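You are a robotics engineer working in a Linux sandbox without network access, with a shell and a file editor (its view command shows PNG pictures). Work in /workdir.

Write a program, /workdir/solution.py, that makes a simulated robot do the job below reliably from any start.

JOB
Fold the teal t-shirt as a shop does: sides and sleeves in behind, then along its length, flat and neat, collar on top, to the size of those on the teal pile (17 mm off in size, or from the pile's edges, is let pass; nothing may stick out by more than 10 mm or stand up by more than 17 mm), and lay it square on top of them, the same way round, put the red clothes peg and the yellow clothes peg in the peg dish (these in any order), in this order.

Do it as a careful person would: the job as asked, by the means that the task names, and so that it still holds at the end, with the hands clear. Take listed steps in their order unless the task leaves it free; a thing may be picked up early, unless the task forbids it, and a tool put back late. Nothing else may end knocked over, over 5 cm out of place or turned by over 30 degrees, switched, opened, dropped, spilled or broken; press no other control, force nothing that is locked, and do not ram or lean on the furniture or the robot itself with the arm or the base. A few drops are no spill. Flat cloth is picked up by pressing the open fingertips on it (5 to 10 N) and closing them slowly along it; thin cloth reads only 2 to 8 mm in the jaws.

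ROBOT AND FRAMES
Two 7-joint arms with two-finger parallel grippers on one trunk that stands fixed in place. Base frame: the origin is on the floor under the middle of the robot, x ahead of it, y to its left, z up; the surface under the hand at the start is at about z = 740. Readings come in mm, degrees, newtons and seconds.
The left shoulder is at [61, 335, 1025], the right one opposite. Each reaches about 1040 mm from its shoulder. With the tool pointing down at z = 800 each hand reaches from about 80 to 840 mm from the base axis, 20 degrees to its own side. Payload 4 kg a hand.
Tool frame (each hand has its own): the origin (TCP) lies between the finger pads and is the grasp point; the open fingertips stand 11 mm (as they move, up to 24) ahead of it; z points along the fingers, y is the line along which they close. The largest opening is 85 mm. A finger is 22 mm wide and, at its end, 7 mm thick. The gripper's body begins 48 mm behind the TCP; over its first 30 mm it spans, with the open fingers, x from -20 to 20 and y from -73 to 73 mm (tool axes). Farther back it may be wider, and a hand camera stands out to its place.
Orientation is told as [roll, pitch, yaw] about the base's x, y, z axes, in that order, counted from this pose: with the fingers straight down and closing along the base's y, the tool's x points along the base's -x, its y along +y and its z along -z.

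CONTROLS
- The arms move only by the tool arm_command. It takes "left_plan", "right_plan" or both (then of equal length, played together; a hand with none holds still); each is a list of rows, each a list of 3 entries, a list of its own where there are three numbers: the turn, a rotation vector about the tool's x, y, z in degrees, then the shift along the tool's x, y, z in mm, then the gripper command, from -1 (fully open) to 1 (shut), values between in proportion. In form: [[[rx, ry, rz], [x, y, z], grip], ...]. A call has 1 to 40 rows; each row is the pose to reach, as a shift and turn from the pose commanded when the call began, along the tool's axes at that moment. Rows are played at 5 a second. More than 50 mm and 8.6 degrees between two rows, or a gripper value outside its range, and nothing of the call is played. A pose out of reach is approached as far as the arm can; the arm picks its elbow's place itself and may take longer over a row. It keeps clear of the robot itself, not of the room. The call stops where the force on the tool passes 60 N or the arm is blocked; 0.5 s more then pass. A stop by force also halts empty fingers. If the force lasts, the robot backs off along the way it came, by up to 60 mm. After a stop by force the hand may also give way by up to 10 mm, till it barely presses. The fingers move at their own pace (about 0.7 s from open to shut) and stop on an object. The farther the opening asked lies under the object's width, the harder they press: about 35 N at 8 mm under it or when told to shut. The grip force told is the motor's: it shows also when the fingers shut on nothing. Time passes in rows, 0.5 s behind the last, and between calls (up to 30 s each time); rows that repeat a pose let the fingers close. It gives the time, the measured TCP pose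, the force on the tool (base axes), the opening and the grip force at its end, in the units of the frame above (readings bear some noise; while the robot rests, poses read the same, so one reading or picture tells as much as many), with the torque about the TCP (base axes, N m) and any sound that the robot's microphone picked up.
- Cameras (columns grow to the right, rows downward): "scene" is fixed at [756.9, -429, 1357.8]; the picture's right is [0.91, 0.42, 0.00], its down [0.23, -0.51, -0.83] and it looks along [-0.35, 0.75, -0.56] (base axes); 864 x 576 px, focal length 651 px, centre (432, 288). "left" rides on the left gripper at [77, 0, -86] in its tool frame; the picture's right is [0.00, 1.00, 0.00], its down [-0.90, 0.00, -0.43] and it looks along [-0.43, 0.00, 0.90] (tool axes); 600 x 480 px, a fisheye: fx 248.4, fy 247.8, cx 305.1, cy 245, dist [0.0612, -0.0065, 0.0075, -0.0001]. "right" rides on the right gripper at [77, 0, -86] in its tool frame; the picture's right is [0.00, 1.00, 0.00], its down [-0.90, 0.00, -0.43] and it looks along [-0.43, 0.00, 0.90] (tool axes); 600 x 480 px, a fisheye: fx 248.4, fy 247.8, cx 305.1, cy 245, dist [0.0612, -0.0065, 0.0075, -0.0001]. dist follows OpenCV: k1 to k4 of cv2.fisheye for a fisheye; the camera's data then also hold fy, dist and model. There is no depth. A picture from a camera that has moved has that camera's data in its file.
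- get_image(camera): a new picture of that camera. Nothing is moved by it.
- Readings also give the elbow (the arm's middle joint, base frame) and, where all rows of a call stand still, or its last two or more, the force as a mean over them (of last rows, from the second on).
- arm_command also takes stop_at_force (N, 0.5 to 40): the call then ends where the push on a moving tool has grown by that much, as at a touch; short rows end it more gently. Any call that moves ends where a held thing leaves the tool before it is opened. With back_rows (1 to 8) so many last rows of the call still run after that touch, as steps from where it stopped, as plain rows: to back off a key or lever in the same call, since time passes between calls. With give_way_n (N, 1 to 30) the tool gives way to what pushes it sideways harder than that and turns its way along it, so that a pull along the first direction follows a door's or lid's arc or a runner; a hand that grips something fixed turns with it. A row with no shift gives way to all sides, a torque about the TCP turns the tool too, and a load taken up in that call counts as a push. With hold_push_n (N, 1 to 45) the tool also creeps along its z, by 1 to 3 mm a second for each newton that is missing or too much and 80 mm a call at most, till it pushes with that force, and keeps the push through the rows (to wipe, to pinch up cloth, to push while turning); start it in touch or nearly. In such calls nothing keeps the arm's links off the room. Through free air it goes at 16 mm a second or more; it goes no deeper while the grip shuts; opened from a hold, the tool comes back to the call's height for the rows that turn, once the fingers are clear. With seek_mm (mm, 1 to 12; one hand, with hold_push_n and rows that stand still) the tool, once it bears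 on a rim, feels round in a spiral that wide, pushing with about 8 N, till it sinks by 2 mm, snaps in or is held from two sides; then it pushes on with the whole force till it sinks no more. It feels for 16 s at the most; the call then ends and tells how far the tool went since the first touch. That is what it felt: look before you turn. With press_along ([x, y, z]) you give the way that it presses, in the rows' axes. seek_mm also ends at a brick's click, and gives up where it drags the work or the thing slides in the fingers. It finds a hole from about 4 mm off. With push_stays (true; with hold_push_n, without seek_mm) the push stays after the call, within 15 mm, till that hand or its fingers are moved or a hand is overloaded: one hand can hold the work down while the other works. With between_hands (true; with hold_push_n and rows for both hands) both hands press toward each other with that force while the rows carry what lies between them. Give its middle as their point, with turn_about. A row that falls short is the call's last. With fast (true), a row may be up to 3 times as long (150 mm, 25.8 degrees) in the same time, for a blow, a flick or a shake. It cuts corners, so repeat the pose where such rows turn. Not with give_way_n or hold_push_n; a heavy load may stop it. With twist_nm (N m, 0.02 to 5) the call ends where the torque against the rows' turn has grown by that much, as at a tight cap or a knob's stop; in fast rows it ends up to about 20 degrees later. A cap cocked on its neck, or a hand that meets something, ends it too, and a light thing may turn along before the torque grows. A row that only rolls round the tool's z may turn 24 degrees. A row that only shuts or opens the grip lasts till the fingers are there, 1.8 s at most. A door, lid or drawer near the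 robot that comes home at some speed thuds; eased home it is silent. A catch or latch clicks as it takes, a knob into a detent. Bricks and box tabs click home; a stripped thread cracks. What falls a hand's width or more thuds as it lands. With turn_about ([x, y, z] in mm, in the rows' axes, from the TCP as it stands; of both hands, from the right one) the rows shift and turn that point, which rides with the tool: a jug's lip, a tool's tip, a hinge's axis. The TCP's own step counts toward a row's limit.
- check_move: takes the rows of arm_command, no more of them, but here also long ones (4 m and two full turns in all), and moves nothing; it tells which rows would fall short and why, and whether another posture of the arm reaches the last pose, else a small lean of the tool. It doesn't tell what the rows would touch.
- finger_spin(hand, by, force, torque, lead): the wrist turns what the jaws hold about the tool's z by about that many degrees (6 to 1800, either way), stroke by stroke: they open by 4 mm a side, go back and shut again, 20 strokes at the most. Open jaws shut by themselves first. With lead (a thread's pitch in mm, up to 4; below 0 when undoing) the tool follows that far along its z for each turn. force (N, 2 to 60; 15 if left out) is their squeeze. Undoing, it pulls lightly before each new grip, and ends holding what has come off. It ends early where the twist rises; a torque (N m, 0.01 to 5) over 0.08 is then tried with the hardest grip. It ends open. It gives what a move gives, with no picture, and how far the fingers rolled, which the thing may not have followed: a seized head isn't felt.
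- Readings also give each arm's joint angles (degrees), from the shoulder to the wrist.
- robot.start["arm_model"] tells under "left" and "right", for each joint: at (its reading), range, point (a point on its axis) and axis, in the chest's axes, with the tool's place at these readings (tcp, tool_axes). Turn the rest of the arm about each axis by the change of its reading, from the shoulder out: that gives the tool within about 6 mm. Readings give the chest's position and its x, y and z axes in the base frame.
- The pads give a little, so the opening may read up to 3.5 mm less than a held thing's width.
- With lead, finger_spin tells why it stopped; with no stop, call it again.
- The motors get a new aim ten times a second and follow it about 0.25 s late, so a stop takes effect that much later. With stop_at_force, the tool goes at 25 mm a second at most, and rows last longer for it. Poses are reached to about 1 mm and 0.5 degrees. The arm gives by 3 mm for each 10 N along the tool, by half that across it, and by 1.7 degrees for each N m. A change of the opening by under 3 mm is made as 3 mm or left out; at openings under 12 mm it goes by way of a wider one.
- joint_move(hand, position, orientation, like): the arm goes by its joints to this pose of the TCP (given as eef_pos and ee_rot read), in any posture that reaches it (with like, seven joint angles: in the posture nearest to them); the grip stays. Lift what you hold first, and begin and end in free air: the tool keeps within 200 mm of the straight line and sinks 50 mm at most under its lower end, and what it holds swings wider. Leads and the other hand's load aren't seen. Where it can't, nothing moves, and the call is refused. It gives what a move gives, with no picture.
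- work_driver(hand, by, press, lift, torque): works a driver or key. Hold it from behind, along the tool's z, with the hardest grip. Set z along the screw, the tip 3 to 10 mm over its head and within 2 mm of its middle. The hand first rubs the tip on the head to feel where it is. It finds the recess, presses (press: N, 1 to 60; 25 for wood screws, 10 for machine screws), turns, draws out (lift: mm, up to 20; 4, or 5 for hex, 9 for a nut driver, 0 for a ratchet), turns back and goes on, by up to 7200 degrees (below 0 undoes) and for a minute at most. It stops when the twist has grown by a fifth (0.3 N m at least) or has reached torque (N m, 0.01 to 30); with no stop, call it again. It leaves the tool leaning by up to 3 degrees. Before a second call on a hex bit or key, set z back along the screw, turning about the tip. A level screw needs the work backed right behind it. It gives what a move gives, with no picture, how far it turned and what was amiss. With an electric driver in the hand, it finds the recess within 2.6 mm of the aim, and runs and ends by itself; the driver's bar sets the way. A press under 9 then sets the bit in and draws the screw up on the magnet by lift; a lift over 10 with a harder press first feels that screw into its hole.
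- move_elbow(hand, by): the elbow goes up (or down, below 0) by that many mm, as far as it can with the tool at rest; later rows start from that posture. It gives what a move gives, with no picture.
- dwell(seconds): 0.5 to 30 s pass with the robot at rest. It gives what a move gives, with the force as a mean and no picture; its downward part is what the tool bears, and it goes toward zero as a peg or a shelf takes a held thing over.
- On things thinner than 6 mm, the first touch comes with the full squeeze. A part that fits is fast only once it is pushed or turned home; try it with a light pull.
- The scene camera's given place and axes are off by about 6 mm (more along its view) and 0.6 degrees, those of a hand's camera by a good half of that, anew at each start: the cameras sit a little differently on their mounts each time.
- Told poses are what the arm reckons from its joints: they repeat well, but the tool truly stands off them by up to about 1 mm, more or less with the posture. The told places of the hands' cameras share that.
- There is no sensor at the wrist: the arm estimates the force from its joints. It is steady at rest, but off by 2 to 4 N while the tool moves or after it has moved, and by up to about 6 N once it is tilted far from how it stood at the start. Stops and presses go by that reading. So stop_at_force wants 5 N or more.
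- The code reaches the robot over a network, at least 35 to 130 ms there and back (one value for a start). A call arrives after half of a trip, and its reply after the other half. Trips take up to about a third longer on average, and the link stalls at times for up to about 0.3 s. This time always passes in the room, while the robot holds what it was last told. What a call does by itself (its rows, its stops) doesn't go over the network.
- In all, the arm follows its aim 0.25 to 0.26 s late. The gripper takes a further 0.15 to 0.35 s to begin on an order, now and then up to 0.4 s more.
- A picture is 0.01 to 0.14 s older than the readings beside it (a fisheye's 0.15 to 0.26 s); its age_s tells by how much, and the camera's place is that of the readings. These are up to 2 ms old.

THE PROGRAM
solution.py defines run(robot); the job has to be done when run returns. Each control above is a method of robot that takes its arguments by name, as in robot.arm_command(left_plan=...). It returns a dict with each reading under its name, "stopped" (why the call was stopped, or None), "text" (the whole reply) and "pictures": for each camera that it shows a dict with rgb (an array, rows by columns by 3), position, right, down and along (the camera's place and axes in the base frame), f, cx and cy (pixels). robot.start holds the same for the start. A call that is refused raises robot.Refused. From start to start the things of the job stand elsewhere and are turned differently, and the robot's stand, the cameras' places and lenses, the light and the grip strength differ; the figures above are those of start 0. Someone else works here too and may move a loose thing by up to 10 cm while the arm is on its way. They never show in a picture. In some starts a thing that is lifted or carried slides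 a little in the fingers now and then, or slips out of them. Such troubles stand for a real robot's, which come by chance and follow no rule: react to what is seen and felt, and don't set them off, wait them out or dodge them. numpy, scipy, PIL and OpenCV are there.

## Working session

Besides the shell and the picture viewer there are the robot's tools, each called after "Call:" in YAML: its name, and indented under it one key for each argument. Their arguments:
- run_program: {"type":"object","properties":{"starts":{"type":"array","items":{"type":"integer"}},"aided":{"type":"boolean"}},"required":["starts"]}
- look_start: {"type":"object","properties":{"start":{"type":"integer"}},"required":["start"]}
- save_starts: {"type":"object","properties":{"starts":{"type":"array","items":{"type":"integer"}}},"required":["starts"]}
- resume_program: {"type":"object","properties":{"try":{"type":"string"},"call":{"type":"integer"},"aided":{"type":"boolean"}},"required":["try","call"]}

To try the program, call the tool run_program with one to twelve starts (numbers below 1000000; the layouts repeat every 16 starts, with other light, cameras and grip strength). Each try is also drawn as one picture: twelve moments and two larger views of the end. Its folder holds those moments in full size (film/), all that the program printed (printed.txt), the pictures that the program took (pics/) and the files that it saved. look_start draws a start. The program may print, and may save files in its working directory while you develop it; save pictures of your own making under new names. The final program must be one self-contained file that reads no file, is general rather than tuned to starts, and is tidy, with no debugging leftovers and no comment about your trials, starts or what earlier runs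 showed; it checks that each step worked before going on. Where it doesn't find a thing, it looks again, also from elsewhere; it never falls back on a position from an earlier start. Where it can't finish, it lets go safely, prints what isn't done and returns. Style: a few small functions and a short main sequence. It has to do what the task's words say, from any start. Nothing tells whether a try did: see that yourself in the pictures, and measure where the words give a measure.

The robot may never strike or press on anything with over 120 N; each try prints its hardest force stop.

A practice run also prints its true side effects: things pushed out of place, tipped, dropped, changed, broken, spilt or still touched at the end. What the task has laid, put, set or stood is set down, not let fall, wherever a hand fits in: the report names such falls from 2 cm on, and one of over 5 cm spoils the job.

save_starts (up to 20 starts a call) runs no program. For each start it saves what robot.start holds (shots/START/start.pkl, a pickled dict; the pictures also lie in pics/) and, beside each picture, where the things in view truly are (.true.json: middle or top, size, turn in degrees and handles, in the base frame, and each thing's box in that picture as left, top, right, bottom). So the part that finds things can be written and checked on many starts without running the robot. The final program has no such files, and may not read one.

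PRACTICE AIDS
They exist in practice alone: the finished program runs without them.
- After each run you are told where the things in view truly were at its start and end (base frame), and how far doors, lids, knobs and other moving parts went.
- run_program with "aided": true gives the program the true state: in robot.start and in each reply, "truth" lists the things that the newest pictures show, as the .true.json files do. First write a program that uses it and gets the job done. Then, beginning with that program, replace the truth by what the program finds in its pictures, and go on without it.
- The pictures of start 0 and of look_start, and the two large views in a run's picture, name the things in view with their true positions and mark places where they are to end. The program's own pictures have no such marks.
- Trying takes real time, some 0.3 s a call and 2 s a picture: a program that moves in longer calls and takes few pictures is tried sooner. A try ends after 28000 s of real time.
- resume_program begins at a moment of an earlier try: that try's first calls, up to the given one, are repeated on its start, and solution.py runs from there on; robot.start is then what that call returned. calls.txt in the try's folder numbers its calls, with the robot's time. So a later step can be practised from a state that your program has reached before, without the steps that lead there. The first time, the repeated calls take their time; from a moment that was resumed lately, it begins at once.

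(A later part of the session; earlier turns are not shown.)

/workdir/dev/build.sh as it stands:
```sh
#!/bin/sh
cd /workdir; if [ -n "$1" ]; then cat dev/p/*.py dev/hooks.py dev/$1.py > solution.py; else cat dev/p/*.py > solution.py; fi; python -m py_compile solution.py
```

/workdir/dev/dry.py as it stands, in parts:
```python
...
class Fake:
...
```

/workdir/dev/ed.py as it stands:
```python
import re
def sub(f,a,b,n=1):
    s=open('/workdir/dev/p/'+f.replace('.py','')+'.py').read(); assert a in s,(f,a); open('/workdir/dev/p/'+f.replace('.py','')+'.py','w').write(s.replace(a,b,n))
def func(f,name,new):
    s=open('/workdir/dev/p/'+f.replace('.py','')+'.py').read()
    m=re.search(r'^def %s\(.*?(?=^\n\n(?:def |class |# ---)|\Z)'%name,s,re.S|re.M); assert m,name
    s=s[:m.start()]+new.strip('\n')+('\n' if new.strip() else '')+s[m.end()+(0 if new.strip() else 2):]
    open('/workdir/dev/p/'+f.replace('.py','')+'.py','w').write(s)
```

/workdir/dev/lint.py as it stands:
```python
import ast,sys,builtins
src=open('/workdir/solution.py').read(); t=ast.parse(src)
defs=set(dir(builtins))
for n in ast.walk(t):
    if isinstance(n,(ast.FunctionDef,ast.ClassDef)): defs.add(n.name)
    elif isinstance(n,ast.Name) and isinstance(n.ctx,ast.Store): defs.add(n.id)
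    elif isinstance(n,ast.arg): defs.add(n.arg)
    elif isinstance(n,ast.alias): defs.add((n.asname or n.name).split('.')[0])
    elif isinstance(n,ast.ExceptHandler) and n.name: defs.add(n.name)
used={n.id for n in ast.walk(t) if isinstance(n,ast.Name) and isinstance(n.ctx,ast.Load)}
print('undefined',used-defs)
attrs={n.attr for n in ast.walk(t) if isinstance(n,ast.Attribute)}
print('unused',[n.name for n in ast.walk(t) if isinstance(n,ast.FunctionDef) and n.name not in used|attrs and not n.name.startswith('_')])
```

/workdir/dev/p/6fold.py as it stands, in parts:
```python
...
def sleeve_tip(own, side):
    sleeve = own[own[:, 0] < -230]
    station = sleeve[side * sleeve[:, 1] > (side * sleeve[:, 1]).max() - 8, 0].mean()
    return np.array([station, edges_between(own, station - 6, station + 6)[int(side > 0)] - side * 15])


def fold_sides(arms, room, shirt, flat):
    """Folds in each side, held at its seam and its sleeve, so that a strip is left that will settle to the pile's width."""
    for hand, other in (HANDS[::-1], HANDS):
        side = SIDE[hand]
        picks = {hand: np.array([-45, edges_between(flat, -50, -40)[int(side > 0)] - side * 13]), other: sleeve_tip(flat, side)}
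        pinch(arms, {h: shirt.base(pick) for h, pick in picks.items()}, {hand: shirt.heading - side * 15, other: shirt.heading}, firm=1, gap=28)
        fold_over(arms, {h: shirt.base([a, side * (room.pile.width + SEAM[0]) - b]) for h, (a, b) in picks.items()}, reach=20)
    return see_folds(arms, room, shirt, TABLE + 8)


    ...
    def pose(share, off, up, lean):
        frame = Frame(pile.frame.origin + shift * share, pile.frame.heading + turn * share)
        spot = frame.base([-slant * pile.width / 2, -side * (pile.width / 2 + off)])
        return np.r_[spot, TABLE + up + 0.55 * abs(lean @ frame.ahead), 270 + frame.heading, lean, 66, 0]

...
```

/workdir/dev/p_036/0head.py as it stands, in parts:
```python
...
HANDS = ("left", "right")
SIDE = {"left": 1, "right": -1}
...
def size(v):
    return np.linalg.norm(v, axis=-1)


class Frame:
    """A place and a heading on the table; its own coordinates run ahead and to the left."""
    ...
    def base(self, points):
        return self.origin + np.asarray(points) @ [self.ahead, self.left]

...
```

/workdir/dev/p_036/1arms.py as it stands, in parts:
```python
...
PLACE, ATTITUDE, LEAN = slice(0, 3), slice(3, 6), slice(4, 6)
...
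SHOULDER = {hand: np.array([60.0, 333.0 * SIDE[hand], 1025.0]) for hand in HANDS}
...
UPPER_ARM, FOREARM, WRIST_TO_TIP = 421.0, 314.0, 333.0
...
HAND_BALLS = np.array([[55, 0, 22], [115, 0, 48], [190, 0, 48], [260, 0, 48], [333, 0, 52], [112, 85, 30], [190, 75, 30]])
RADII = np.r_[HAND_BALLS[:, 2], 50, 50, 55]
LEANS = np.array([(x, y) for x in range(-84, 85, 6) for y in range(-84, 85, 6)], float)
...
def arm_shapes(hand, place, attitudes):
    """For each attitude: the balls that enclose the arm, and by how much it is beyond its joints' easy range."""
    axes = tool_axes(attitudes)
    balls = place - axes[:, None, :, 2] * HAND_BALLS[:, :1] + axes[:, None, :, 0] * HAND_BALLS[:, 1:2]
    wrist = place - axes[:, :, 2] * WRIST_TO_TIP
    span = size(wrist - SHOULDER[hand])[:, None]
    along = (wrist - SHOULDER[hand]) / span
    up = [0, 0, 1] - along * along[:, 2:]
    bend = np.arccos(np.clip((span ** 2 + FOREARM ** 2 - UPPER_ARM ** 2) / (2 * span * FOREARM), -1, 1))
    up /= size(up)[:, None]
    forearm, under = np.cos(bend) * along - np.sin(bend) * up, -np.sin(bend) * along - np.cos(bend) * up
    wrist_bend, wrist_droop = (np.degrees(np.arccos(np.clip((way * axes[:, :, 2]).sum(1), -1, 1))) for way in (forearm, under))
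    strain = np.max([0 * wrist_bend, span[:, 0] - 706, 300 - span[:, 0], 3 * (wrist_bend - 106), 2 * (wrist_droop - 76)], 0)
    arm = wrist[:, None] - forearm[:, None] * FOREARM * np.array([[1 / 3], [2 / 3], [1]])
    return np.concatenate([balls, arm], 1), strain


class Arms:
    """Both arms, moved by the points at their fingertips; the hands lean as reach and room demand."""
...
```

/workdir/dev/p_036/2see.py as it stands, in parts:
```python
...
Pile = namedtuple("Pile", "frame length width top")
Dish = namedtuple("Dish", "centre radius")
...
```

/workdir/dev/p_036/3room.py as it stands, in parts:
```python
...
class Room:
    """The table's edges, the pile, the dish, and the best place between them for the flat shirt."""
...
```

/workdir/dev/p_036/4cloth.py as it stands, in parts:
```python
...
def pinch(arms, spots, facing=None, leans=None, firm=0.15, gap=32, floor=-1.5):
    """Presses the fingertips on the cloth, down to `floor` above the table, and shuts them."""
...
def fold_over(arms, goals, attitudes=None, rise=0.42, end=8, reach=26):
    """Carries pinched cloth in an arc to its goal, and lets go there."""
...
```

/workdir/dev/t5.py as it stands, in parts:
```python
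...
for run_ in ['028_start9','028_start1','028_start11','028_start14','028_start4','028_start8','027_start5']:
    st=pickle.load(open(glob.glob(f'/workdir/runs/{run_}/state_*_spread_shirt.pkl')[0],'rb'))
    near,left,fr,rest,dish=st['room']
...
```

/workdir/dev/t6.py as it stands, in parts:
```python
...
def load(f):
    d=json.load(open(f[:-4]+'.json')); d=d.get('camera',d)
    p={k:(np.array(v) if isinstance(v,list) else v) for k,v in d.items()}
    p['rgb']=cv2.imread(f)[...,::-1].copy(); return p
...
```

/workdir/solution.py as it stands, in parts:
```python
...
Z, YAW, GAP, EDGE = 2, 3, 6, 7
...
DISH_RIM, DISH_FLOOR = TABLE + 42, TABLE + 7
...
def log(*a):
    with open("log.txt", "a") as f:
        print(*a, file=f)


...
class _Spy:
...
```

```bash
cd /workdir; for s in 146 115 116 154 158 133 108 111 123 137 113 151; do echo "=== $s"; awk '/## fold_sides/{p=1} p{print; n++} n>11{exit}' runs/044_start$s/log.txt | cut -c1-150 | sed -n '2,9p' | grep -v 'n1 ' | head -7; done
```

```text
=== 146
  174.4 R n16 [706, -97, 850, 195, 9, 8, 28, 0] err 0.7 w 28.1 F [1, 1, -1] j [28, 53, 25, 59, -30, 62, 13] real 4
  174.4 L n16 [405, -147, 850, 181, 24, -6, 28, 0] err 2.8 w 27.4 F [0, 1, 1] j [71, 38, 11, 94, 22, 35, -81] real 4
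  182.4 R n7 [706, -97, 738, 195, 9, 2, 0, -7] err 4.9 w 4.3 F [-1, 1, 4] j [31, 62, 26, 60, -28, 54, 10] real 68
  182.4 L n7 [405, -147, 738, 181, 18, 0, 0, -11] err 4.4 w 4.0 F [0, 4, 12] j [66, 51, 8, 86, 18, 36, -77] real 68
  186.1 R n10 [705, -2, 748, 195, 9, 2, 0, -7] err 1.0 w 4.3 F [1, 2, 2] j [37, 68, 28, 46, -27, 62, -1] real 36
  186.1 L n10 [402, 38, 748, 181, 12, 0, 0, -11] err 2.0 w 3.2 F [2, 1, 3] j [48, 39, 4, 114, 19, 21, -64] real 36
=== 115
  215.2 R n19 [712, -147, 850, 196, 9, 8, 28, 0] err 1.0 w 28.4 F [0, 1, 0] j [22, 51, 22, 62, -27, 61, 18] real 5
  215.2 L n19 [448, -192, 850, 181, 33, 1, 28, 0] err 3.1 w 27.2 F [0, 0, 0] j [67, 47, -2, 78, 43, 51, -97] real 5
  223.0 R n7 [712, -147, 738, 196, 9, 2, 0, -7] err 4.4 w 3.6 F [-1, 0, 6] j [26, 61, 24, 62, -27, 52, 16] real 63
  223.0 L n7 [448, -192, 738, 181, 21, 1, 0, -11] err 4.7 w 6.9 F [-2, 4, 10] j [58, 57, -7, 72, 36, 47, -88] real 63
  225.5 R n8 [709, -51, 748, 196, 9, 2, 0, -7] err 1.1 w 3.6 F [-2, -1, 2] j [33, 65, 25, 52, -25, 58, 5] real 29
  225.5 L n8 [442, -24, 748, 181, 21, 1, 0, -11] err 1.0 w 4.1 F [0, -1, 3] j [51, 43, -2, 106, 46, 25, -95] real 29
=== 116
  306.5 R n19 [734, -204, 850, 196, 12, 9, 28, -4] err 1.0 w 27.6 F [0, 0, 1] j [4, 51, -5, 62, -4, 55, 11] real 5
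  306.5 L n19 [440, -256, 850, 178, 30, -7, 28, -9] err 3.5 w 28.4 F [0, -1, 0] j [55, 52, -28, 70, 60, 58, -100] real 5
  314.2 R n7 [734, -204, 738, 196, 12, 3, 0, -9] err 3.9 w 4.1 F [-3, 1, 5] j [10, 59, -1, 64, -1, 45, 6] real 56
  314.2 L n7 [440, -256, 738, 178, 18, -1, 0, -11] err 5.4 w 4.1 F [0, 2, 4] j [52, 67, -32, 56, 52, 62, -88] real 56
  317.6 R n9 [731, -123, 748, 196, 12, 3, 0, -9] err 1.5 w 3.6 F [-1, 0, 2] j [18, 60, 1, 59, 0, 48, -1] real 25
  317.6 L n9 [433, -96, 748, 178, 18, -1, 0, -11] err 2.4 w 4.1 F [1, 1, 1] j [40, 51, -28, 93, 57, 44, -98] real 25
=== 154
  229.2 R n19 [716, -153, 850, 195, 9, 8, 28, 0] err 2.1 w 27.7 F [0, 0, 0] j [23, 52, 25, 62, -31, 62, 20] real 6
  229.2 L n19 [408, -193, 850, 174, 15, -14, 28, 0] err 1.8 w 29.7 F [0, 0, 0] j [62, 39, 4, 88, 6, 34, -57] real 6
  236.8 R n7 [716, -153, 738, 195, 9, 2, 0, -7] err 3.9 w 6.3 F [-1, 2, 6] j [26, 61, 25, 62, -29, 53, 17] real 72
  236.8 L n7 [408, -193, 738, 174, 15, -2, 0, -11] err 4.7 w 7.3 F [1, 2, 6] j [66, 54, 9, 76, 8, 42, -61] real 72
  239.3 R n8 [716, -55, 748, 195, 9, 2, 0, -7] err 1.5 w 3.6 F [0, -2, 4] j [33, 66, 28, 51, -28, 60, 6] real 28
  239.3 L n8 [409, -13, 748, 174, 15, -2, 0, -11] err 1.7 w 3.3 F [2, -2, 2] j [57, 40, 10, 110, 11, 20, -54] real 28
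=== 158
  399.7 R n22 [706, -301, 850, 188, 6, 1, 28, -4] err 35.0 w 28.3 F [2, 0, 1] j [-14, 52, -40, 63, 33, 70, -16] real 9
  399.7 L n22 [403, -327, 850, 172, 27, -8, 28, -11] err 94.8 w 27.1 F [2, 0, -1] j [72, 45, 11, 71, 12, 50, -64] real 9
     > left hand out of reach, approached as far as the arm can: row 20 (row 20: the arm would meet the other arm; short by 16.0 mm and 1.0 degrees)
     !! NOT ARRIVED None
  402.4 R n3 [706, -301, 850, 188, 6, 1, 28, -4] err 0.6 w 28.3 F [-1, 1, 1] j [-14, 56, -39, 60, 34, 68, -14] real 2
  402.4 L n3 [403, -327, 850, 172, 27, -8, 28, -11] err 2.0 w 26.9 F [1, 0, 2] j [77, 57, 14, 53, 13, 55, -70] real 2
  410.4 R n7 [706, -301, 738, 188, 6, 1, 0, -4] err 4.5 w 4.4 F [0, 2, 7] j [-13, 63, -36, 65, 38, 56, -17] real 52
=== 133
  200.1 R n17 [723, -74, 850, 206, 11, 5, 28, 0] err 2.3 w 28.3 F [2, 0, -1] j [13, 56, -21, 52, 19, 63, -4] real 5
  200.1 L n17 [487, -151, 850, 181, 42, 1, 28, 0] err 4.0 w 27.3 F [1, 1, -1] j [73, 46, 10, 89, 52, 41, -108] real 5
  207.9 R n7 [723, -74, 738, 206, 11, 5, 0, -9] err 3.6 w 3.6 F [1, 0, 3] j [14, 64, -19, 54, 20, 52, -4] real 62
  207.9 L n7 [487, -151, 738, 181, 30, 1, 0, -11] err 6.6 w 4.7 F [0, 3, 9] j [61, 55, 1, 82, 46, 37, -98] real 62
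  211.3 R n9 [710, 20, 748, 206, 11, 5, 0, -9] err 2.4 w 3.6 F [1, -1, -2] j [22, 68, -19, 44, 21, 58, -11] real 33
  211.3 L n9 [462, 28, 748, 181, 24, 7, 0, -11] err 2.9 w 4.4 F [3, 1, 2] j [55, 44, 6, 108, 48, 26, -95] real 33
=== 108
  456.2 R n22 [723, -270, 850, 195, 3, 1, 28, -11] err 37.5 w 28.5 F [-1, -1, 0] j [-15, 71, -83, 50, 72, 94, -21] real 9
  456.2 L n22 [433, -344, 850, 169, 33, -4, 28, -7] err 101.8 w 27.3 F [0, 0, 0] j [48, 56, -45, 65, 66, 71, -89] real 9
     > left hand out of reach, approached as far as the arm can: row 20 (row 20: the arm would meet the other arm; short by 21.0 mm and 1.0 degrees)
     !! NOT ARRIVED None
  458.1 R n3 [723, -270, 850, 195, 3, 1, 28, -11] err 0.4 w 27.9 F [0, -2, 0] j [-13, 74, -81, 44, 73, 93, -15] real 2
  458.1 L n3 [433, -344, 850, 169, 33, -4, 28, -7] err 23.1 w 27.3 F [1, 0, -1] j [59, 65, -40, 46, 69, 74, -85] real 2
     > left hand out of reach, approached as far as the arm can: row 3 (row 3: the arm would meet the other arm; short by 23.0 mm and 1.0 degrees)
=== 111
  332.9 R n19 [734, -215, 850, 195, 6, 2, 28, -4] err 19.8 w 28.1 F [0, -1, 1] j [10, 54, -2, 51, 1, 70, 4] real 5
  332.9 L n19 [458, -292, 850, 182, 36, 1, 28, -9] err 64.5 w 28.1 F [0, 0, 1] j [54, 55, -30, 64, 61, 69, -100] real 5
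     > left hand out of reach, approached as far as the arm can: row 18 (row 18: the arm would meet the other arm; short by 22.0 mm and 1.0 degrees)
     !! NOT ARRIVED None
  335.0 R n2 [734, -215, 850, 195, 6, 2, 28, -4] err 12.8 w 56.8 F [0, 0, 1] j [9, 54, -2, 50, 1, 70, 4] real 2
  335.0 L n2 [458, -292, 850, 182, 36, 1, 28, -9] err 65.5 w 36.0 F [0, 0, 1] j [54, 55, -30, 64, 61, 69, -99] real 2
     > left hand out of reach, approached as far as the arm can: row 1 (row 1: the arm would meet the other arm; short by 32.0 mm and 2.0 degrees)
=== 123
  282.6 R n24 [739, -388, 850, 200, 0, 0, 28, -4] err 18.2 w 27.9 F [-1, 1, -1] j [-6, 59, -6, 40, 5, 81, 22] real 8
  282.6 L n24 [452, -442, 850, 147, 36, -20, 28, -11] err 72.5 w 27.9 F [1, 0, -2] j [64, 58, -14, 55, 51, 48, -66] real 8
     > left hand out of reach, approached as far as the arm can: row 23 (row 23: the arm would meet the other arm; short by 28.0 mm and 2.0 degrees)
     !! NOT ARRIVED None
  283.9 R n2 [739, -388, 850, 200, 0, 0, 28, -4] err 10.9 w 56.7 F [0, 1, -1] j [-7, 61, -8, 36, 7, 83, 22] real 2
  283.9 L n2 [452, -442, 850, 147, 36, -20, 28, -11] err 71.3 w 36.0 F [1, -1, -2] j [64, 58, -14, 54, 51, 48, -66] real 2
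     > left hand out of reach, approached as far as the arm can: row 1 (row 1: the arm would meet the other arm; short by 35.0 mm and 2.0 degrees)
=== 137
  475.8 R n23 [775, -299, 850, 198, 9, 1, 28, -11] err 0.6 w 28.3 F [0, 1, 0] j [-10, 66, -47, 38, 44, 77, 0] real 8
  475.8 L n23 [499, -387, 850, 161, 40, -18, 28, -11] err 10.9 w 27.3 F [0, -1, 0] j [78, 63, 26, 50, 12, 39, -62] real 8
     > left hand out of reach, approached as far as the arm can: row 23 (row 23: the arm would meet the other arm; short by 12.0 mm and 1.0 degrees)
     !! NOT ARRIVED None
  481.0 R n7 [775, -299, 738, 198, 3, 1, 0, -2] err 81.3 w 28.3 F [0, 0, -1] j [-12, 75, -71, 37, 68, 84, -4] real 2
  481.0 L n7 [499, -387, 738, 161, 34, -12, 0, -11] err 96.3 w 27.3 F [0, -2, 0] j [66, 65, -8, 46, 52, 48, -78] real 2
=== 113
  341.9 R n23 [798, -313, 850, 202, 14, 3, 28, -11] err 1.1 w 28.5 F [0, 2, 2] j [-8, 61, -25, 44, 22, 64, 12] real 6
  341.9 L n23 [526, -391, 850, 158, 42, -15, 28, -11] err 12.5 w 28.5 F [0, -1, -2] j [71, 66, 8, 42, 35, 47, -66] real 6
     > left hand out of reach, approached as far as the arm can: row 23 (row 23: the arm would meet the other arm; short by 11.0 mm and 1.0 degrees)
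     !! NOT ARRIVED None
  352.4 R n7 [798, -313, 738, 202, 8, 3, 0, -7] err 4.2 w 3.2 F [-1, 4, 7] j [-6, 72, -24, 36, 21, 66, 15] real 45
  352.4 L n7 [526, -391, 738, 158, 36, -15, 0, -11] err 3.2 w 2.6 F [1, 1, 0] j [62, 78, -18, 34, 59, 50, -72] real 45
=== 151
  162.8 R n16 [701, -131, 850, 192, 9, 8, 28, 0] err 3.2 w 27.5 F [0, 1, -2] j [12, 50, -5, 63, -2, 57, -2] real 6
  162.8 L n16 [420, -149, 850, 177, 21, -7, 28, 0] err 3.8 w 27.5 F [0, 0, -2] j [51, 40, -17, 90, 41, 42, -88] real 6
  170.6 R n7 [701, -131, 738, 192, 9, 2, 0, -7] err 4.1 w 3.7 F [-2, 0, 4] j [17, 59, -1, 64, 2, 48, -6] real 66
  170.6 L n7 [420, -149, 738, 177, 15, -1, 0, -11] err 7.0 w 4.4 F [0, 4, 8] j [49, 53, -17, 82, 40, 44, -85] real 66
  173.8 R n8 [705, -34, 748, 192, 9, 2, 0, -7] err 3.1 w 3.7 F [-1, 1, 2] j [26, 64, 0, 50, 2, 57, -14] real 38
  173.8 L n8 [426, 4, 748, 177, 15, -1, 0, -11] err 2.7 w 4.1 F [-1, 0, 0] j [39, 42, -13, 108, 45, 27, -85] real 38
```

```bash
cd /workdir; cat dev/dry.py; sed -n '/^def fold_sides/,/^def far_edge/p' dev/p_036/6fold.py; sed -n 1,12p dev/p_036/6fold.py; for s in 146 115 116 154 158 133 108 111 123 137 113 151; do grep -h '^## room' runs/044_start$s/log.txt | cut -c1-170; done
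```

```text
import sys,pickle,runpy,os,numpy as np
from scipy.spatial.transform import Rotation as Rot
DOWN=np.diag([-1.,1,-1])
SH={"left":np.array([60.,333,1025]),"right":np.array([60.,-333,1025])}
class Fake:
    class Refused(Exception): pass
    def __init__(s,n=0):
        s.start=pickle.load(open(f'/workdir/shots/{n}/start.pkl','rb'))
        s.r=dict(s.start); s.n=0
        for h in SH:
            s.r[h+'_ee_rot']=[0,0,180]; s.r[h+'_joint angles']=[0]*7
        s.start=dict(s.r)
    def arm_command(s,left_plan=None,right_plan=None,**o):
        s.n+=1
        for h,plan in (("left",left_plan),("right",right_plan)):
            if plan is None: continue
            p0=np.array(s.r[h+'_eef_pos']); R0=Rot.from_euler('xyz',s.r[h+'_ee_rot'],degrees=True).as_matrix()@DOWN
            worst=None
            for rot,sh,g in plan:
                p=p0+R0@sh; R=R0@Rot.from_rotvec(rot,degrees=True).as_matrix()
                arm=p-309.5*R[:,2]-SH[h]; d=np.linalg.norm(arm)
                if not 270<d<724: worst=(p.round(),round(d))
                else:
                    al=arm/d; up=np.array([0,0,1.])-al[2]*al; b=np.arccos((d*d+314.4**2-420.8**2)/(2*d*314.4))
                    j6=np.degrees(np.arccos((np.cos(b)*al-np.sin(b)*up/np.linalg.norm(up))@R[:,2]))
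                    if j6>113: worst=(p.round(),'j6',round(j6))
            if worst: print('call',s.n,h,'reach',worst)
            s.r[h+'_eef_pos']=p.tolist(); s.r[h+'_ee_rot']=Rot.from_matrix(R@DOWN).as_euler('xyz',degrees=True).tolist()
            s.r[h+'_grip_width']=max(3,(1-g)*42.5)
        s.r.update(stopped=None,text='',clock=s.r['clock']+0.5+0.2*len(left_plan or right_plan))
        return dict(s.r)
    def get_image(s,camera): return dict(s.r,pictures=s.start['pictures'],truth=[])
    def dwell(s,seconds): return dict(s.r)
if __name__=='__main__':
    os.chdir('/tmp'); f=Fake(); runpy.run_path('/workdir/solution.py')['run'](f); print('dry ok',f.n,'calls',round(f.r['clock']),'s')
def fold_sides(arms, room, shirt, flat):
    """Folds in the side seams, then the sleeves, so that a strip is left that will settle to the pile's width."""
    def fold_in(hand, pick, flat_spot, width, reach, turn=0):
        pinch(arms, {arms.only(hand): shirt.base(pick)}, {hand: shirt.heading - SIDE[hand] * turn}, firm=1, gap=28)
        fold_over(arms, {hand: shirt.base([flat_spot[0], SIDE[hand] * width - flat_spot[1]])}, reach=reach)

    for hand, edge in zip(HANDS[::-1], edges_between(flat, SEAM[0] - 5, SEAM[0] + 5)):
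        fold_in(hand, [SEAM[0], edge - SIDE[hand] * 13], [SEAM[0], SIDE[hand] * (HEM / 2 - 13)], room.pile.width + 9, 22, SEAM[1])
    own = see_folds(arms, room, shirt, TABLE + 6)
    for hand in HANDS:
        fold_in(hand, sleeve_tip(own, SIDE[hand]), sleeve_tip(flat, SIDE[hand]), room.pile.width + 1, 12)
    return see_folds(arms, room, shirt, TABLE + 8)


def far_edge(own, across):


# ---------------------------------------------------------------- folding

SEAM = [-50, 20]


def see_folds(arms, room, shirt, z):
    """The outline of the partly folded shirt, in the shirt's own frame."""
    return shirt.own(see_shirt(arms, room, shirt.base([-LENGTH / 2 + 30, 0]), z)[1])


## room near 292 left 650 pile [668.5, -277.7, -2.9, 219.5, 179.0, 799.1] dish [639, 421, 69] hem [752, 42, 0] cam [1.4, 2.6, -2.0]
## room near 250 left 540 pile [601.8, -458.4, 0.6, 221.4, 182.0, 800.0] dish [622, 328, 67] hem [750, 2, 0] cam [0.6, -2.3, -3.6]
## room near 256 left 438 pile [443.8, -520.0, -13.4, 219.3, 179.0, 799.3] dish [611, 227, 67] hem [750, -55, 0] cam [-2.7, -2.5, -2.8]
## room near 302 left 532 pile [628.2, -502.8, 2.3, 220.7, 181.0, 797.3] dish [665, 306, 68] hem [762, 2, 0] cam [-1.4, 0.7, 10.9]
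## room near 254 left 336 pile [489.2, -632.6, -4.8, 219.5, 181.0, 798.4] dish [621, 126, 68] hem [750, -158, 0] cam [-0.2, 0.7, -0.8]
## room near 204 left 638 pile [425.6, -356.8, -26.2, 221.1, 181.0, 799.6] dish [423, 358, 67] hem [743, 83, 10] cam [-0.3, -2.2, -3.0]
## room near 252 left 490 pile [595.3, -441.0, 23.1, 221.3, 182.0, 800.3] dish [654, 129, 68] hem [750, -121, 0] cam [-1.8, 3.4, 3.6]
## room near 294 left 486 pile [647.3, -440.4, 28.0, 217.1, 179.0, 798.6] dish [679, 218, 67] hem [754, -65, 0] cam [-2.5, 3.8, 11.0]
## room near 196 left 392 pile [468.1, -631.8, 29.0, 219.8, 182.0, 800.2] dish [482, 91, 69] hem [750, -237, 0] cam [-2.6, 1.6, 4.7]
## room near 346 left 336 pile [575.5, -640.9, -24.9, 223.0, 182.0, 800.0] dish [646, 129, 68] hem [806, -156, 0] cam [2.7, 3.2, -7.5]
## room near 344 left 338 pile [615.5, -576.5, 18.6, 223.9, 184.0, 800.2] dish [728, 119, 68] hem [804, -167, 0] cam [1.3, -0.8, -8.1]
## room near 204 left 634 pile [452.9, -366.0, -6.1, 225.4, 185.0, 801.0] dish [583, 354, 66] hem [750, 24, 0] cam [-4.1, 2.0, -7.1]
```

```bash
cd /workdir; cp -r dev/p dev/p_044; python - <<'E'
exec(open('dev/ed.py').read())
sub('1arms',"RADII = np.r_[HAND_BALLS[:, 2], 50, 50, 55]","RADII = np.r_[HAND_BALLS[:, 2], 50, 50, 55, 45, 45, 45]")
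sub('1arms',"""    arm = wrist[:, None] - forearm[:, None] * FOREARM * np.array([[1 / 3], [2 / 3], [1]])
    return np.concatenate([balls, arm], 1), strain""","""    elbow = wrist - forearm * FOREARM
    links = [np.linspace(wrist, elbow, 4, axis=1)[:, 1:], np.linspace(elbow, SHOULDER[hand], 5, axis=1)[:, 1:-1]]
    return np.concatenate([balls, *links], 1), strain""")
E
cat > /tmp/g.py <<'E'
import glob,numpy as np
exec(''.join(open(f).read() for f in sorted(glob.glob('/workdir/dev/p/*.py'))))
def gap(R,L):
    s={h:arm_shapes(h,np.array(p[:3],float),np.array([p[3:6]],float))[0][0] for h,p in (('right',R),('left',L))}
    d=size(s['left'][:,None]-s['right'])-RADII[:,None]-RADII
    return int(d[:10,:10].min()),int(d.min()),np.unravel_index(d.argmin(),d.shape)
for n,R,L in [('146 ok',[706, -97, 850, 195, 9, 8],[405, -147, 850, 181, 24, -6]),('115 ok',[712, -147, 850, 196, 9, 8],[448, -192, 850, 181, 33, 1]),('116 ok',[734, -204, 850, 196, 12, 9],[440, -256, 850, 178, 30, -7]),('116 ok',[734, -204, 738, 196, 12, 3],[440, -256, 738, 178, 18, -1]),
 ('158 marg',[706, -301, 850, 188, 6, 1],[403, -327, 850, 172, 27, -8]),('108 no',[723, -270, 850, 195, 3, 1],[433, -344, 850, 169, 33, -4]),('111 no',[734, -215, 850, 195, 6, 2],[458, -292, 850, 182, 36, 1]),('123 no',[739, -388, 850, 200, 0, 0],[452, -442, 850, 147, 36, -20]),('137 marg',[775, -299, 850, 198, 9, 1],[499, -387, 850, 161, 40, -18]),('113 marg',[798, -313, 850, 202, 14, 3],[526, -391, 850, 158, 42, -15])]:
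    print(n,gap(R,L))
E
python /tmp/g.py
```

```text
146 ok (100, 65, (np.int64(4), np.int64(10)))
115 ok (99, 16, (np.int64(4), np.int64(11)))
116 ok (99, 15, (np.int64(4), np.int64(11)))
116 ok (98, 41, (np.int64(4), np.int64(11)))
158 marg (96, -39, (np.int64(4), np.int64(11)))
108 no (98, -70, (np.int64(4), np.int64(11)))
111 no (95, -55, (np.int64(4), np.int64(11)))
123 no (104, -65, (np.int64(4), np.int64(11)))
137 marg (97, -21, (np.int64(4), np.int64(11)))
113 marg (91, -8, (np.int64(4), np.int64(11)))
```

```bash
cd /workdir; python - <<'E'
exec(open('dev/ed.py').read())
sub('1arms',"RADII = np.r_[HAND_BALLS[:, 2], 50, 50, 55, 45, 45, 45]","# After them come the balls of the forearm, and three points of the upper arm, which can swing aside.\nRADII = np.r_[HAND_BALLS[:, 2], 50, 50, 55, 0, 0, 0]")
E
cat > /tmp/d.py <<'E'
import sys,os,pickle,glob,numpy as np
sys.path.insert(0,'/workdir/dev'); from dry import Fake
os.chdir('/tmp')
exec(''.join(open(f).read() for f in sorted(glob.glob('/workdir/dev/p/*.py'))))
flat=pickle.load(open('/workdir/runs/036_start55/state_085_fold_sides.pkl','rb'))['args'][1]
def gapmin(arms):
    s={h:arm_shapes(h,arms.pose[h][PLACE],arms.pose[h][None,ATTITUDE])[0][0] for h in HANDS}
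    return int((size(s['left'][:,None]-s['right'])-RADII[:,None]-RADII).min())
FIRM=float(sys.argv[1])
for run_ in ['044_start%d'%k for k in (133,146,151,115,154,116,111,108,137,158,113,123)]:
    st=pickle.load(open(glob.glob(f'/workdir/runs/{run_}/state_*_spread_shirt.pkl')[0],'rb'))
    near,left,fr,rest,dish=st['room']
    f=Fake(); arms=Arms(f); arms.room=room=Room(near,left,Pile(Frame(fr[1],fr[2]),rest[0],rest[1],802),Dish(*dish))
    shirt=room.hem; out=[]
    for hand,other in (HANDS[::-1],HANDS):
        arms.rest(*HANDS); s=SIDE[hand]
        tip=sleeve_tip(flat,s)
        pinch(arms,{hand:shirt.base([-45,s*145]),other:shirt.base(tip)},{hand:shirt.heading-s*15,other:shirt.heading},firm=FIRM,gap=28)
        out.append(([(arms.pose[h][ATTITUDE]-[180+shirt.heading,0,0]).round().astype(int).tolist() for h in (hand,other)],gapmin(arms)))
        fold_over(arms,{hand:shirt.base([-45,s*50]),other:shirt.base([tip[0],s*197-tip[1]])})
        out.append(gapmin(arms))
    print(run_,shirt.origin.round(),shirt.heading,str(out).replace(' ',''))
E
python /tmp/d.py 1
```

```text
044_start133 [743.  83.] 10 [([[17,13,7],[-13,24,-1]],95),96,([[-16,3,0],[3,12,3]],103),115]
044_start146 [752.  42.] 0 [([[15,6,2],[-9,18,-3]],98),123,([[-18,9,-3],[6,18,2]],98),111]
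044_start151 [750.  24.] 0 [([[18,9,3],[-5,15,-1]],96),129,([[-14,9,-2],[5,18,2]],97),112]
044_start115 [750.   2.] 0 [([[16,9,3],[-6,15,-2]],97),126,([[-16,9,-2],[4,18,1]],94),114]
044_start154 [762.   2.] 0 [([[16,12,3],[-5,15,-1]],95),120,([[-16,9,-2],[3,21,1]],96),97]
044_start116 [750. -55.] 0 [([[22,11,4],[-4,12,-1]],92),109,([[-16,9,-2],[1,21,0]],94),105]
044_start111 [754. -65.] 0 [([[16,12,3],[1,12,0]],90),99,([[-26,11,-5],[5,18,2]],93),95]
044_start108 [ 750. -121.] 0 [([[16,12,3],[-17,11,-3]],88),100,([[-26,11,-5],[6,18,2]],93),91]
044_start137 [ 806. -156.] 0 [([[13,18,4],[-19,20,-7]],93),113,([[-31,15,-9],[5,24,2]],95),100]
044_start158 [ 750. -158.] 0 [([[13,20,5],[-23,14,-6]],92),96,([[-28,11,-6],[9,18,3]],94),94]
044_start113 [ 804. -167.] 0 [([[12,18,4],[-25,19,-9]],96),114,([[-37,14,-11],[9,21,3]],92),75]
044_start123 [ 750. -237.] 0 [([[16,17,5],[-40,25,-21]],97),134,([[-38,14,-11],[7,15,2]],90),83]
```

```bash
cd /workdir; python - <<'E'
exec(open('dev/ed.py').read())
sub('6fold',"""        side = SIDE[hand]
        picks =""","""        arms.rest(*HANDS)
        side = SIDE[hand]
        picks =""")
import pickle,glob
rooms=[]
for k in (123,113,158,108,111,133):
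    st=pickle.load(open(glob.glob(f'/workdir/runs/044_start{k}/state_*_spread_shirt.pkl')[0],'rb'))
    near,left,fr,rest,dish=st['room']
    rooms.append((k,float(near),float(left),[float(v) for v in fr[1]],float(fr[2]),[float(v) for v in dish[0]],float(dish[1])))
flat=pickle.load(open('/workdir/runs/036_start55/state_085_fold_sides.pkl','rb'))['args'][1]
open('dev/e29.py','w').write(f'''
ROOMS={rooms}
FLAT=np.array({flat[::3].round().tolist()})
def see_folds(*a): pass
def run(robot):
    global TABLE, DISH_RIM
    arms=Arms(_Spy(robot))
    Arms.holds=lambda self,hand: self.pose[hand][GAP]==0
    for k,near,left,po,ph,dc,dr in ROOMS:
        TABLE=740
        arms.room=room=Room(near,left,Pile(Frame(po,ph),221,181,802+50),Dish(np.array(dc),dr))
        TABLE=790
        log("## case",k)
        try:
            fold_sides(arms,room,room.hem,FLAT)
        except Trouble as e:
            log("## trouble",e)
    arms.rest(*HANDS)
''')
E
sed -i 's/^SEAM = .*/SEAM = [17]/' dev/p/6fold.py; sh dev/build.sh e29; grep -n 'DISH_RIM =' solution.py; python -c "
import json;print([(t['name'],t.get('top_z')) for t in json.load(open('shots/137/pics/000_scene.true.json'))])" 2>&1 | cut -c1-400
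```

```text
Traceback (most recent call last):
  File "<string>", line 2, in <module>
    import json;print([(t['name'],t.get('top_z')) for t in json.load(open('shots/137/pics/000_scene.true.json'))])
                        ~^^^^^^^^
TypeError: string indices must be integers, not 'str'
```

Call:
run_program:
  starts: [137]
  aided: true

```text
start 137: the program ran to its end; ended at 236 s after 73 calls; force stops 0; side effects: none; picture: runs/045_start137/film.png
truly, at the start (base frame, mm): teal t-shirt middle [614.0, -313.0, 766.0], its own corners (two of the hem, then the upper outer ends) [[630.0, -324.0, 741.0], [610.0, -260.0, 741.0], [597.0, -220.0, 745.0], [662.0, -400.0, 741.0]], the middle of its top edge [639.0, -201.0, 741.0], 24% lying open; clothes peg middle [472.0, -69.0, 747.0], turned 143.0 degrees; dish top [652.0, 130.0, 747.0], turned -69.0 degrees; clothes peg middle [524.0, 135.0, 747.0], turned -99.0 degrees; peg dish middle [652.0, 130.0, 761.0], turned -69.0 degrees
truly, at the end (base frame, mm): teal t-shirt middle [614.0, -313.0, 766.0], its own corners (two of the hem, then the upper outer ends) [[630.0, -324.0, 741.0], [610.0, -260.0, 741.0], [597.0, -220.0, 745.0], [662.0, -400.0, 741.0]], the middle of its top edge [639.0, -201.0, 741.0], 24% lying open; clothes peg middle [472.0, -69.0, 747.0], turned 143.0 degrees; dish top [652.0, 130.0, 747.0], turned -69.0 degrees; clothes peg middle [524.0, 135.0, 747.0], turned -99.0 degrees; folded teal t-shirt middle [575.0, -643.0, 792.0], turned -114.0 degrees; folded teal t-shirt middle [580.0, -639.0, 771.0], turned -113.0 degrees; folded teal t-shirt middle [572.0, -640.0, 750.0], turned -116.0 degrees
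```

```bash
cd /workdir; grep -n -E '## case|NOT ARR|>|trouble|joint_move' runs/045_start137/log.txt | cut -c1-200; grep -A22 'case 123' runs/045_start137/log.txt | cut -c1-140
```

```text
1:## case 123
27:## case 113
53:## case 158
79:## case 108
105:## case 111
131:## case 133
## case 123
## fold_sides t=0 call 0 05:11
  5.7 L n24 [440, 480, 1020, 180, 0, 0, 85, 0] err 1.0 w 85.3 F [-1, 0, 1] j [-15, 15, 9, 92, -3, 73, 24] real 6
  5.7 R n24 [440, -480, 1020, 180, 0, 0, 85, 0] err 0.3 w 85.3 F [-1, 0, 0] j [-34, 16, -16, 91, 5, 74, 17] real 6
  11.4 R n24 [705, -387, 900, 195, 14, 4, 28, 0] err 0.5 w 27.5 F [0, 1, 0] j [-18, 43, -19, 71, 10, 54, 16] real 6
  11.4 L n24 [406, -429, 900, 134, 23, -36, 28, 0] err 0.7 w 28.3 F [0, -1, 1] j [68, 52, -2, 65, 25, 23, -42] real 6
  14.4 R n7 [705, -387, 788, 195, 14, 4, 0, -11] err 0.4 w 0.0 F [0, 0, 0] j [-17, 51, -18, 75, 13, 41, 14] real 3
  14.4 L n7 [406, -429, 788, 134, 29, -30, 0, -11] err 0.9 w 0.0 F [1, 0, 1] j [77, 63, 11, 61, 27, 21, -52] real 3
  17.8 R n11 [705, -285, 798, 195, 14, 4, 0, -11] err 0.5 w 0.0 F [0, 0, 0] j [-6, 50, -16, 76, 14, 41, 3] real 3
  17.8 L n11 [406, -243, 798, 134, 23, -18, 0, -11] err 0.2 w 0.0 F [0, -1, 0] j [69, 46, 6, 89, 27, 21, -44] real 3
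  19.1 R n1 [705, -285, 798, 195, 14, 4, 28, -11] err 0.3 w 27.9 F [0, 0, -1] j [-6, 50, -16, 76, 14, 41, 3] real 2
  19.1 L n1 [406, -243, 798, 134, 23, -18, 28, -11] err 0.5 w 27.9 F [-1, -1, 0] j [69, 46, 6, 89, 27, 21, -43] real 2
  20.7 R n4 [699, -263, 858, 195, 14, 4, 28, -11] err 0.5 w 27.9 F [0, 2, -1] j [-4, 45, -16, 74, 12, 48, 2] real 1
  20.7 L n4 [422, -226, 858, 134, 23, -18, 28, -11] err 0.6 w 27.9 F [-2, 0, 1] j [63, 40, 1, 87, 25, 28, -37] real 1
  26.4 L n21 [440, 480, 1020, 180, 0, 0, 28, -11] err 1.1 w 27.9 F [0, 0, 0] j [-13, 16, 11, 89, -3, 76, 24] real 4
  26.4 R n21 [440, -480, 1020, 180, 0, 0, 28, -11] err 0.4 w 27.9 F [0, 1, 0] j [-30, 16, -12, 88, 3, 76, 18] real 4
  30.9 L n17 [705, -91, 900, 152, 13, -13, 28, -11] err 1.5 w 27.9 F [-1, 0, 0] j [30, 60, -3, 33, -1, 69, -3] real 3
  30.9 R n17 [442, -49, 900, 182, 21, 1, 28, -11] err 0.7 w 27.9 F [0, -1, 0] j [29, 22, -22, 109, 37, 41, -73] real 3
  34.6 L n7 [705, -91, 788, 152, 13, -7, 0, -11] err 0.5 w 0.0 F [-1, -1, 0] j [33, 68, 0, 36, 2, 62, -6] real 2
  34.6 R n7 [442, -49, 788, 182, 21, 1, 0, -11] err 1.0 w 0.0 F [0, 1, -1] j [39, 34, -9, 116, 55, 24, -94] real 2
  37.4 L n9 [705, -185, 798, 152, 19, -13, 0, -11] err 1.2 w 0.0 F [0, 0, 1] j [39, 70, 1, 31, 2, 56, -12] real 3
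  37.4 R n9 [442, -227, 798, 182, 15, -5, 0, -11] err 0.9 w 0.0 F [-1, 2, -1] j [14, 28, -12, 125, 47, 23, -65] real 3
  38.6 L n1 [705, -185, 798, 152, 19, -13, 28, -11] err 0.6 w 27.9 F [0, 0, 1] j [39, 70, 1, 31, 2, 55, -12] real 1
```

```bash
cd /workdir; sh dev/build.sh e28; python dev/lint.py | tail -5
```

```text
undefined set()
unused []
```

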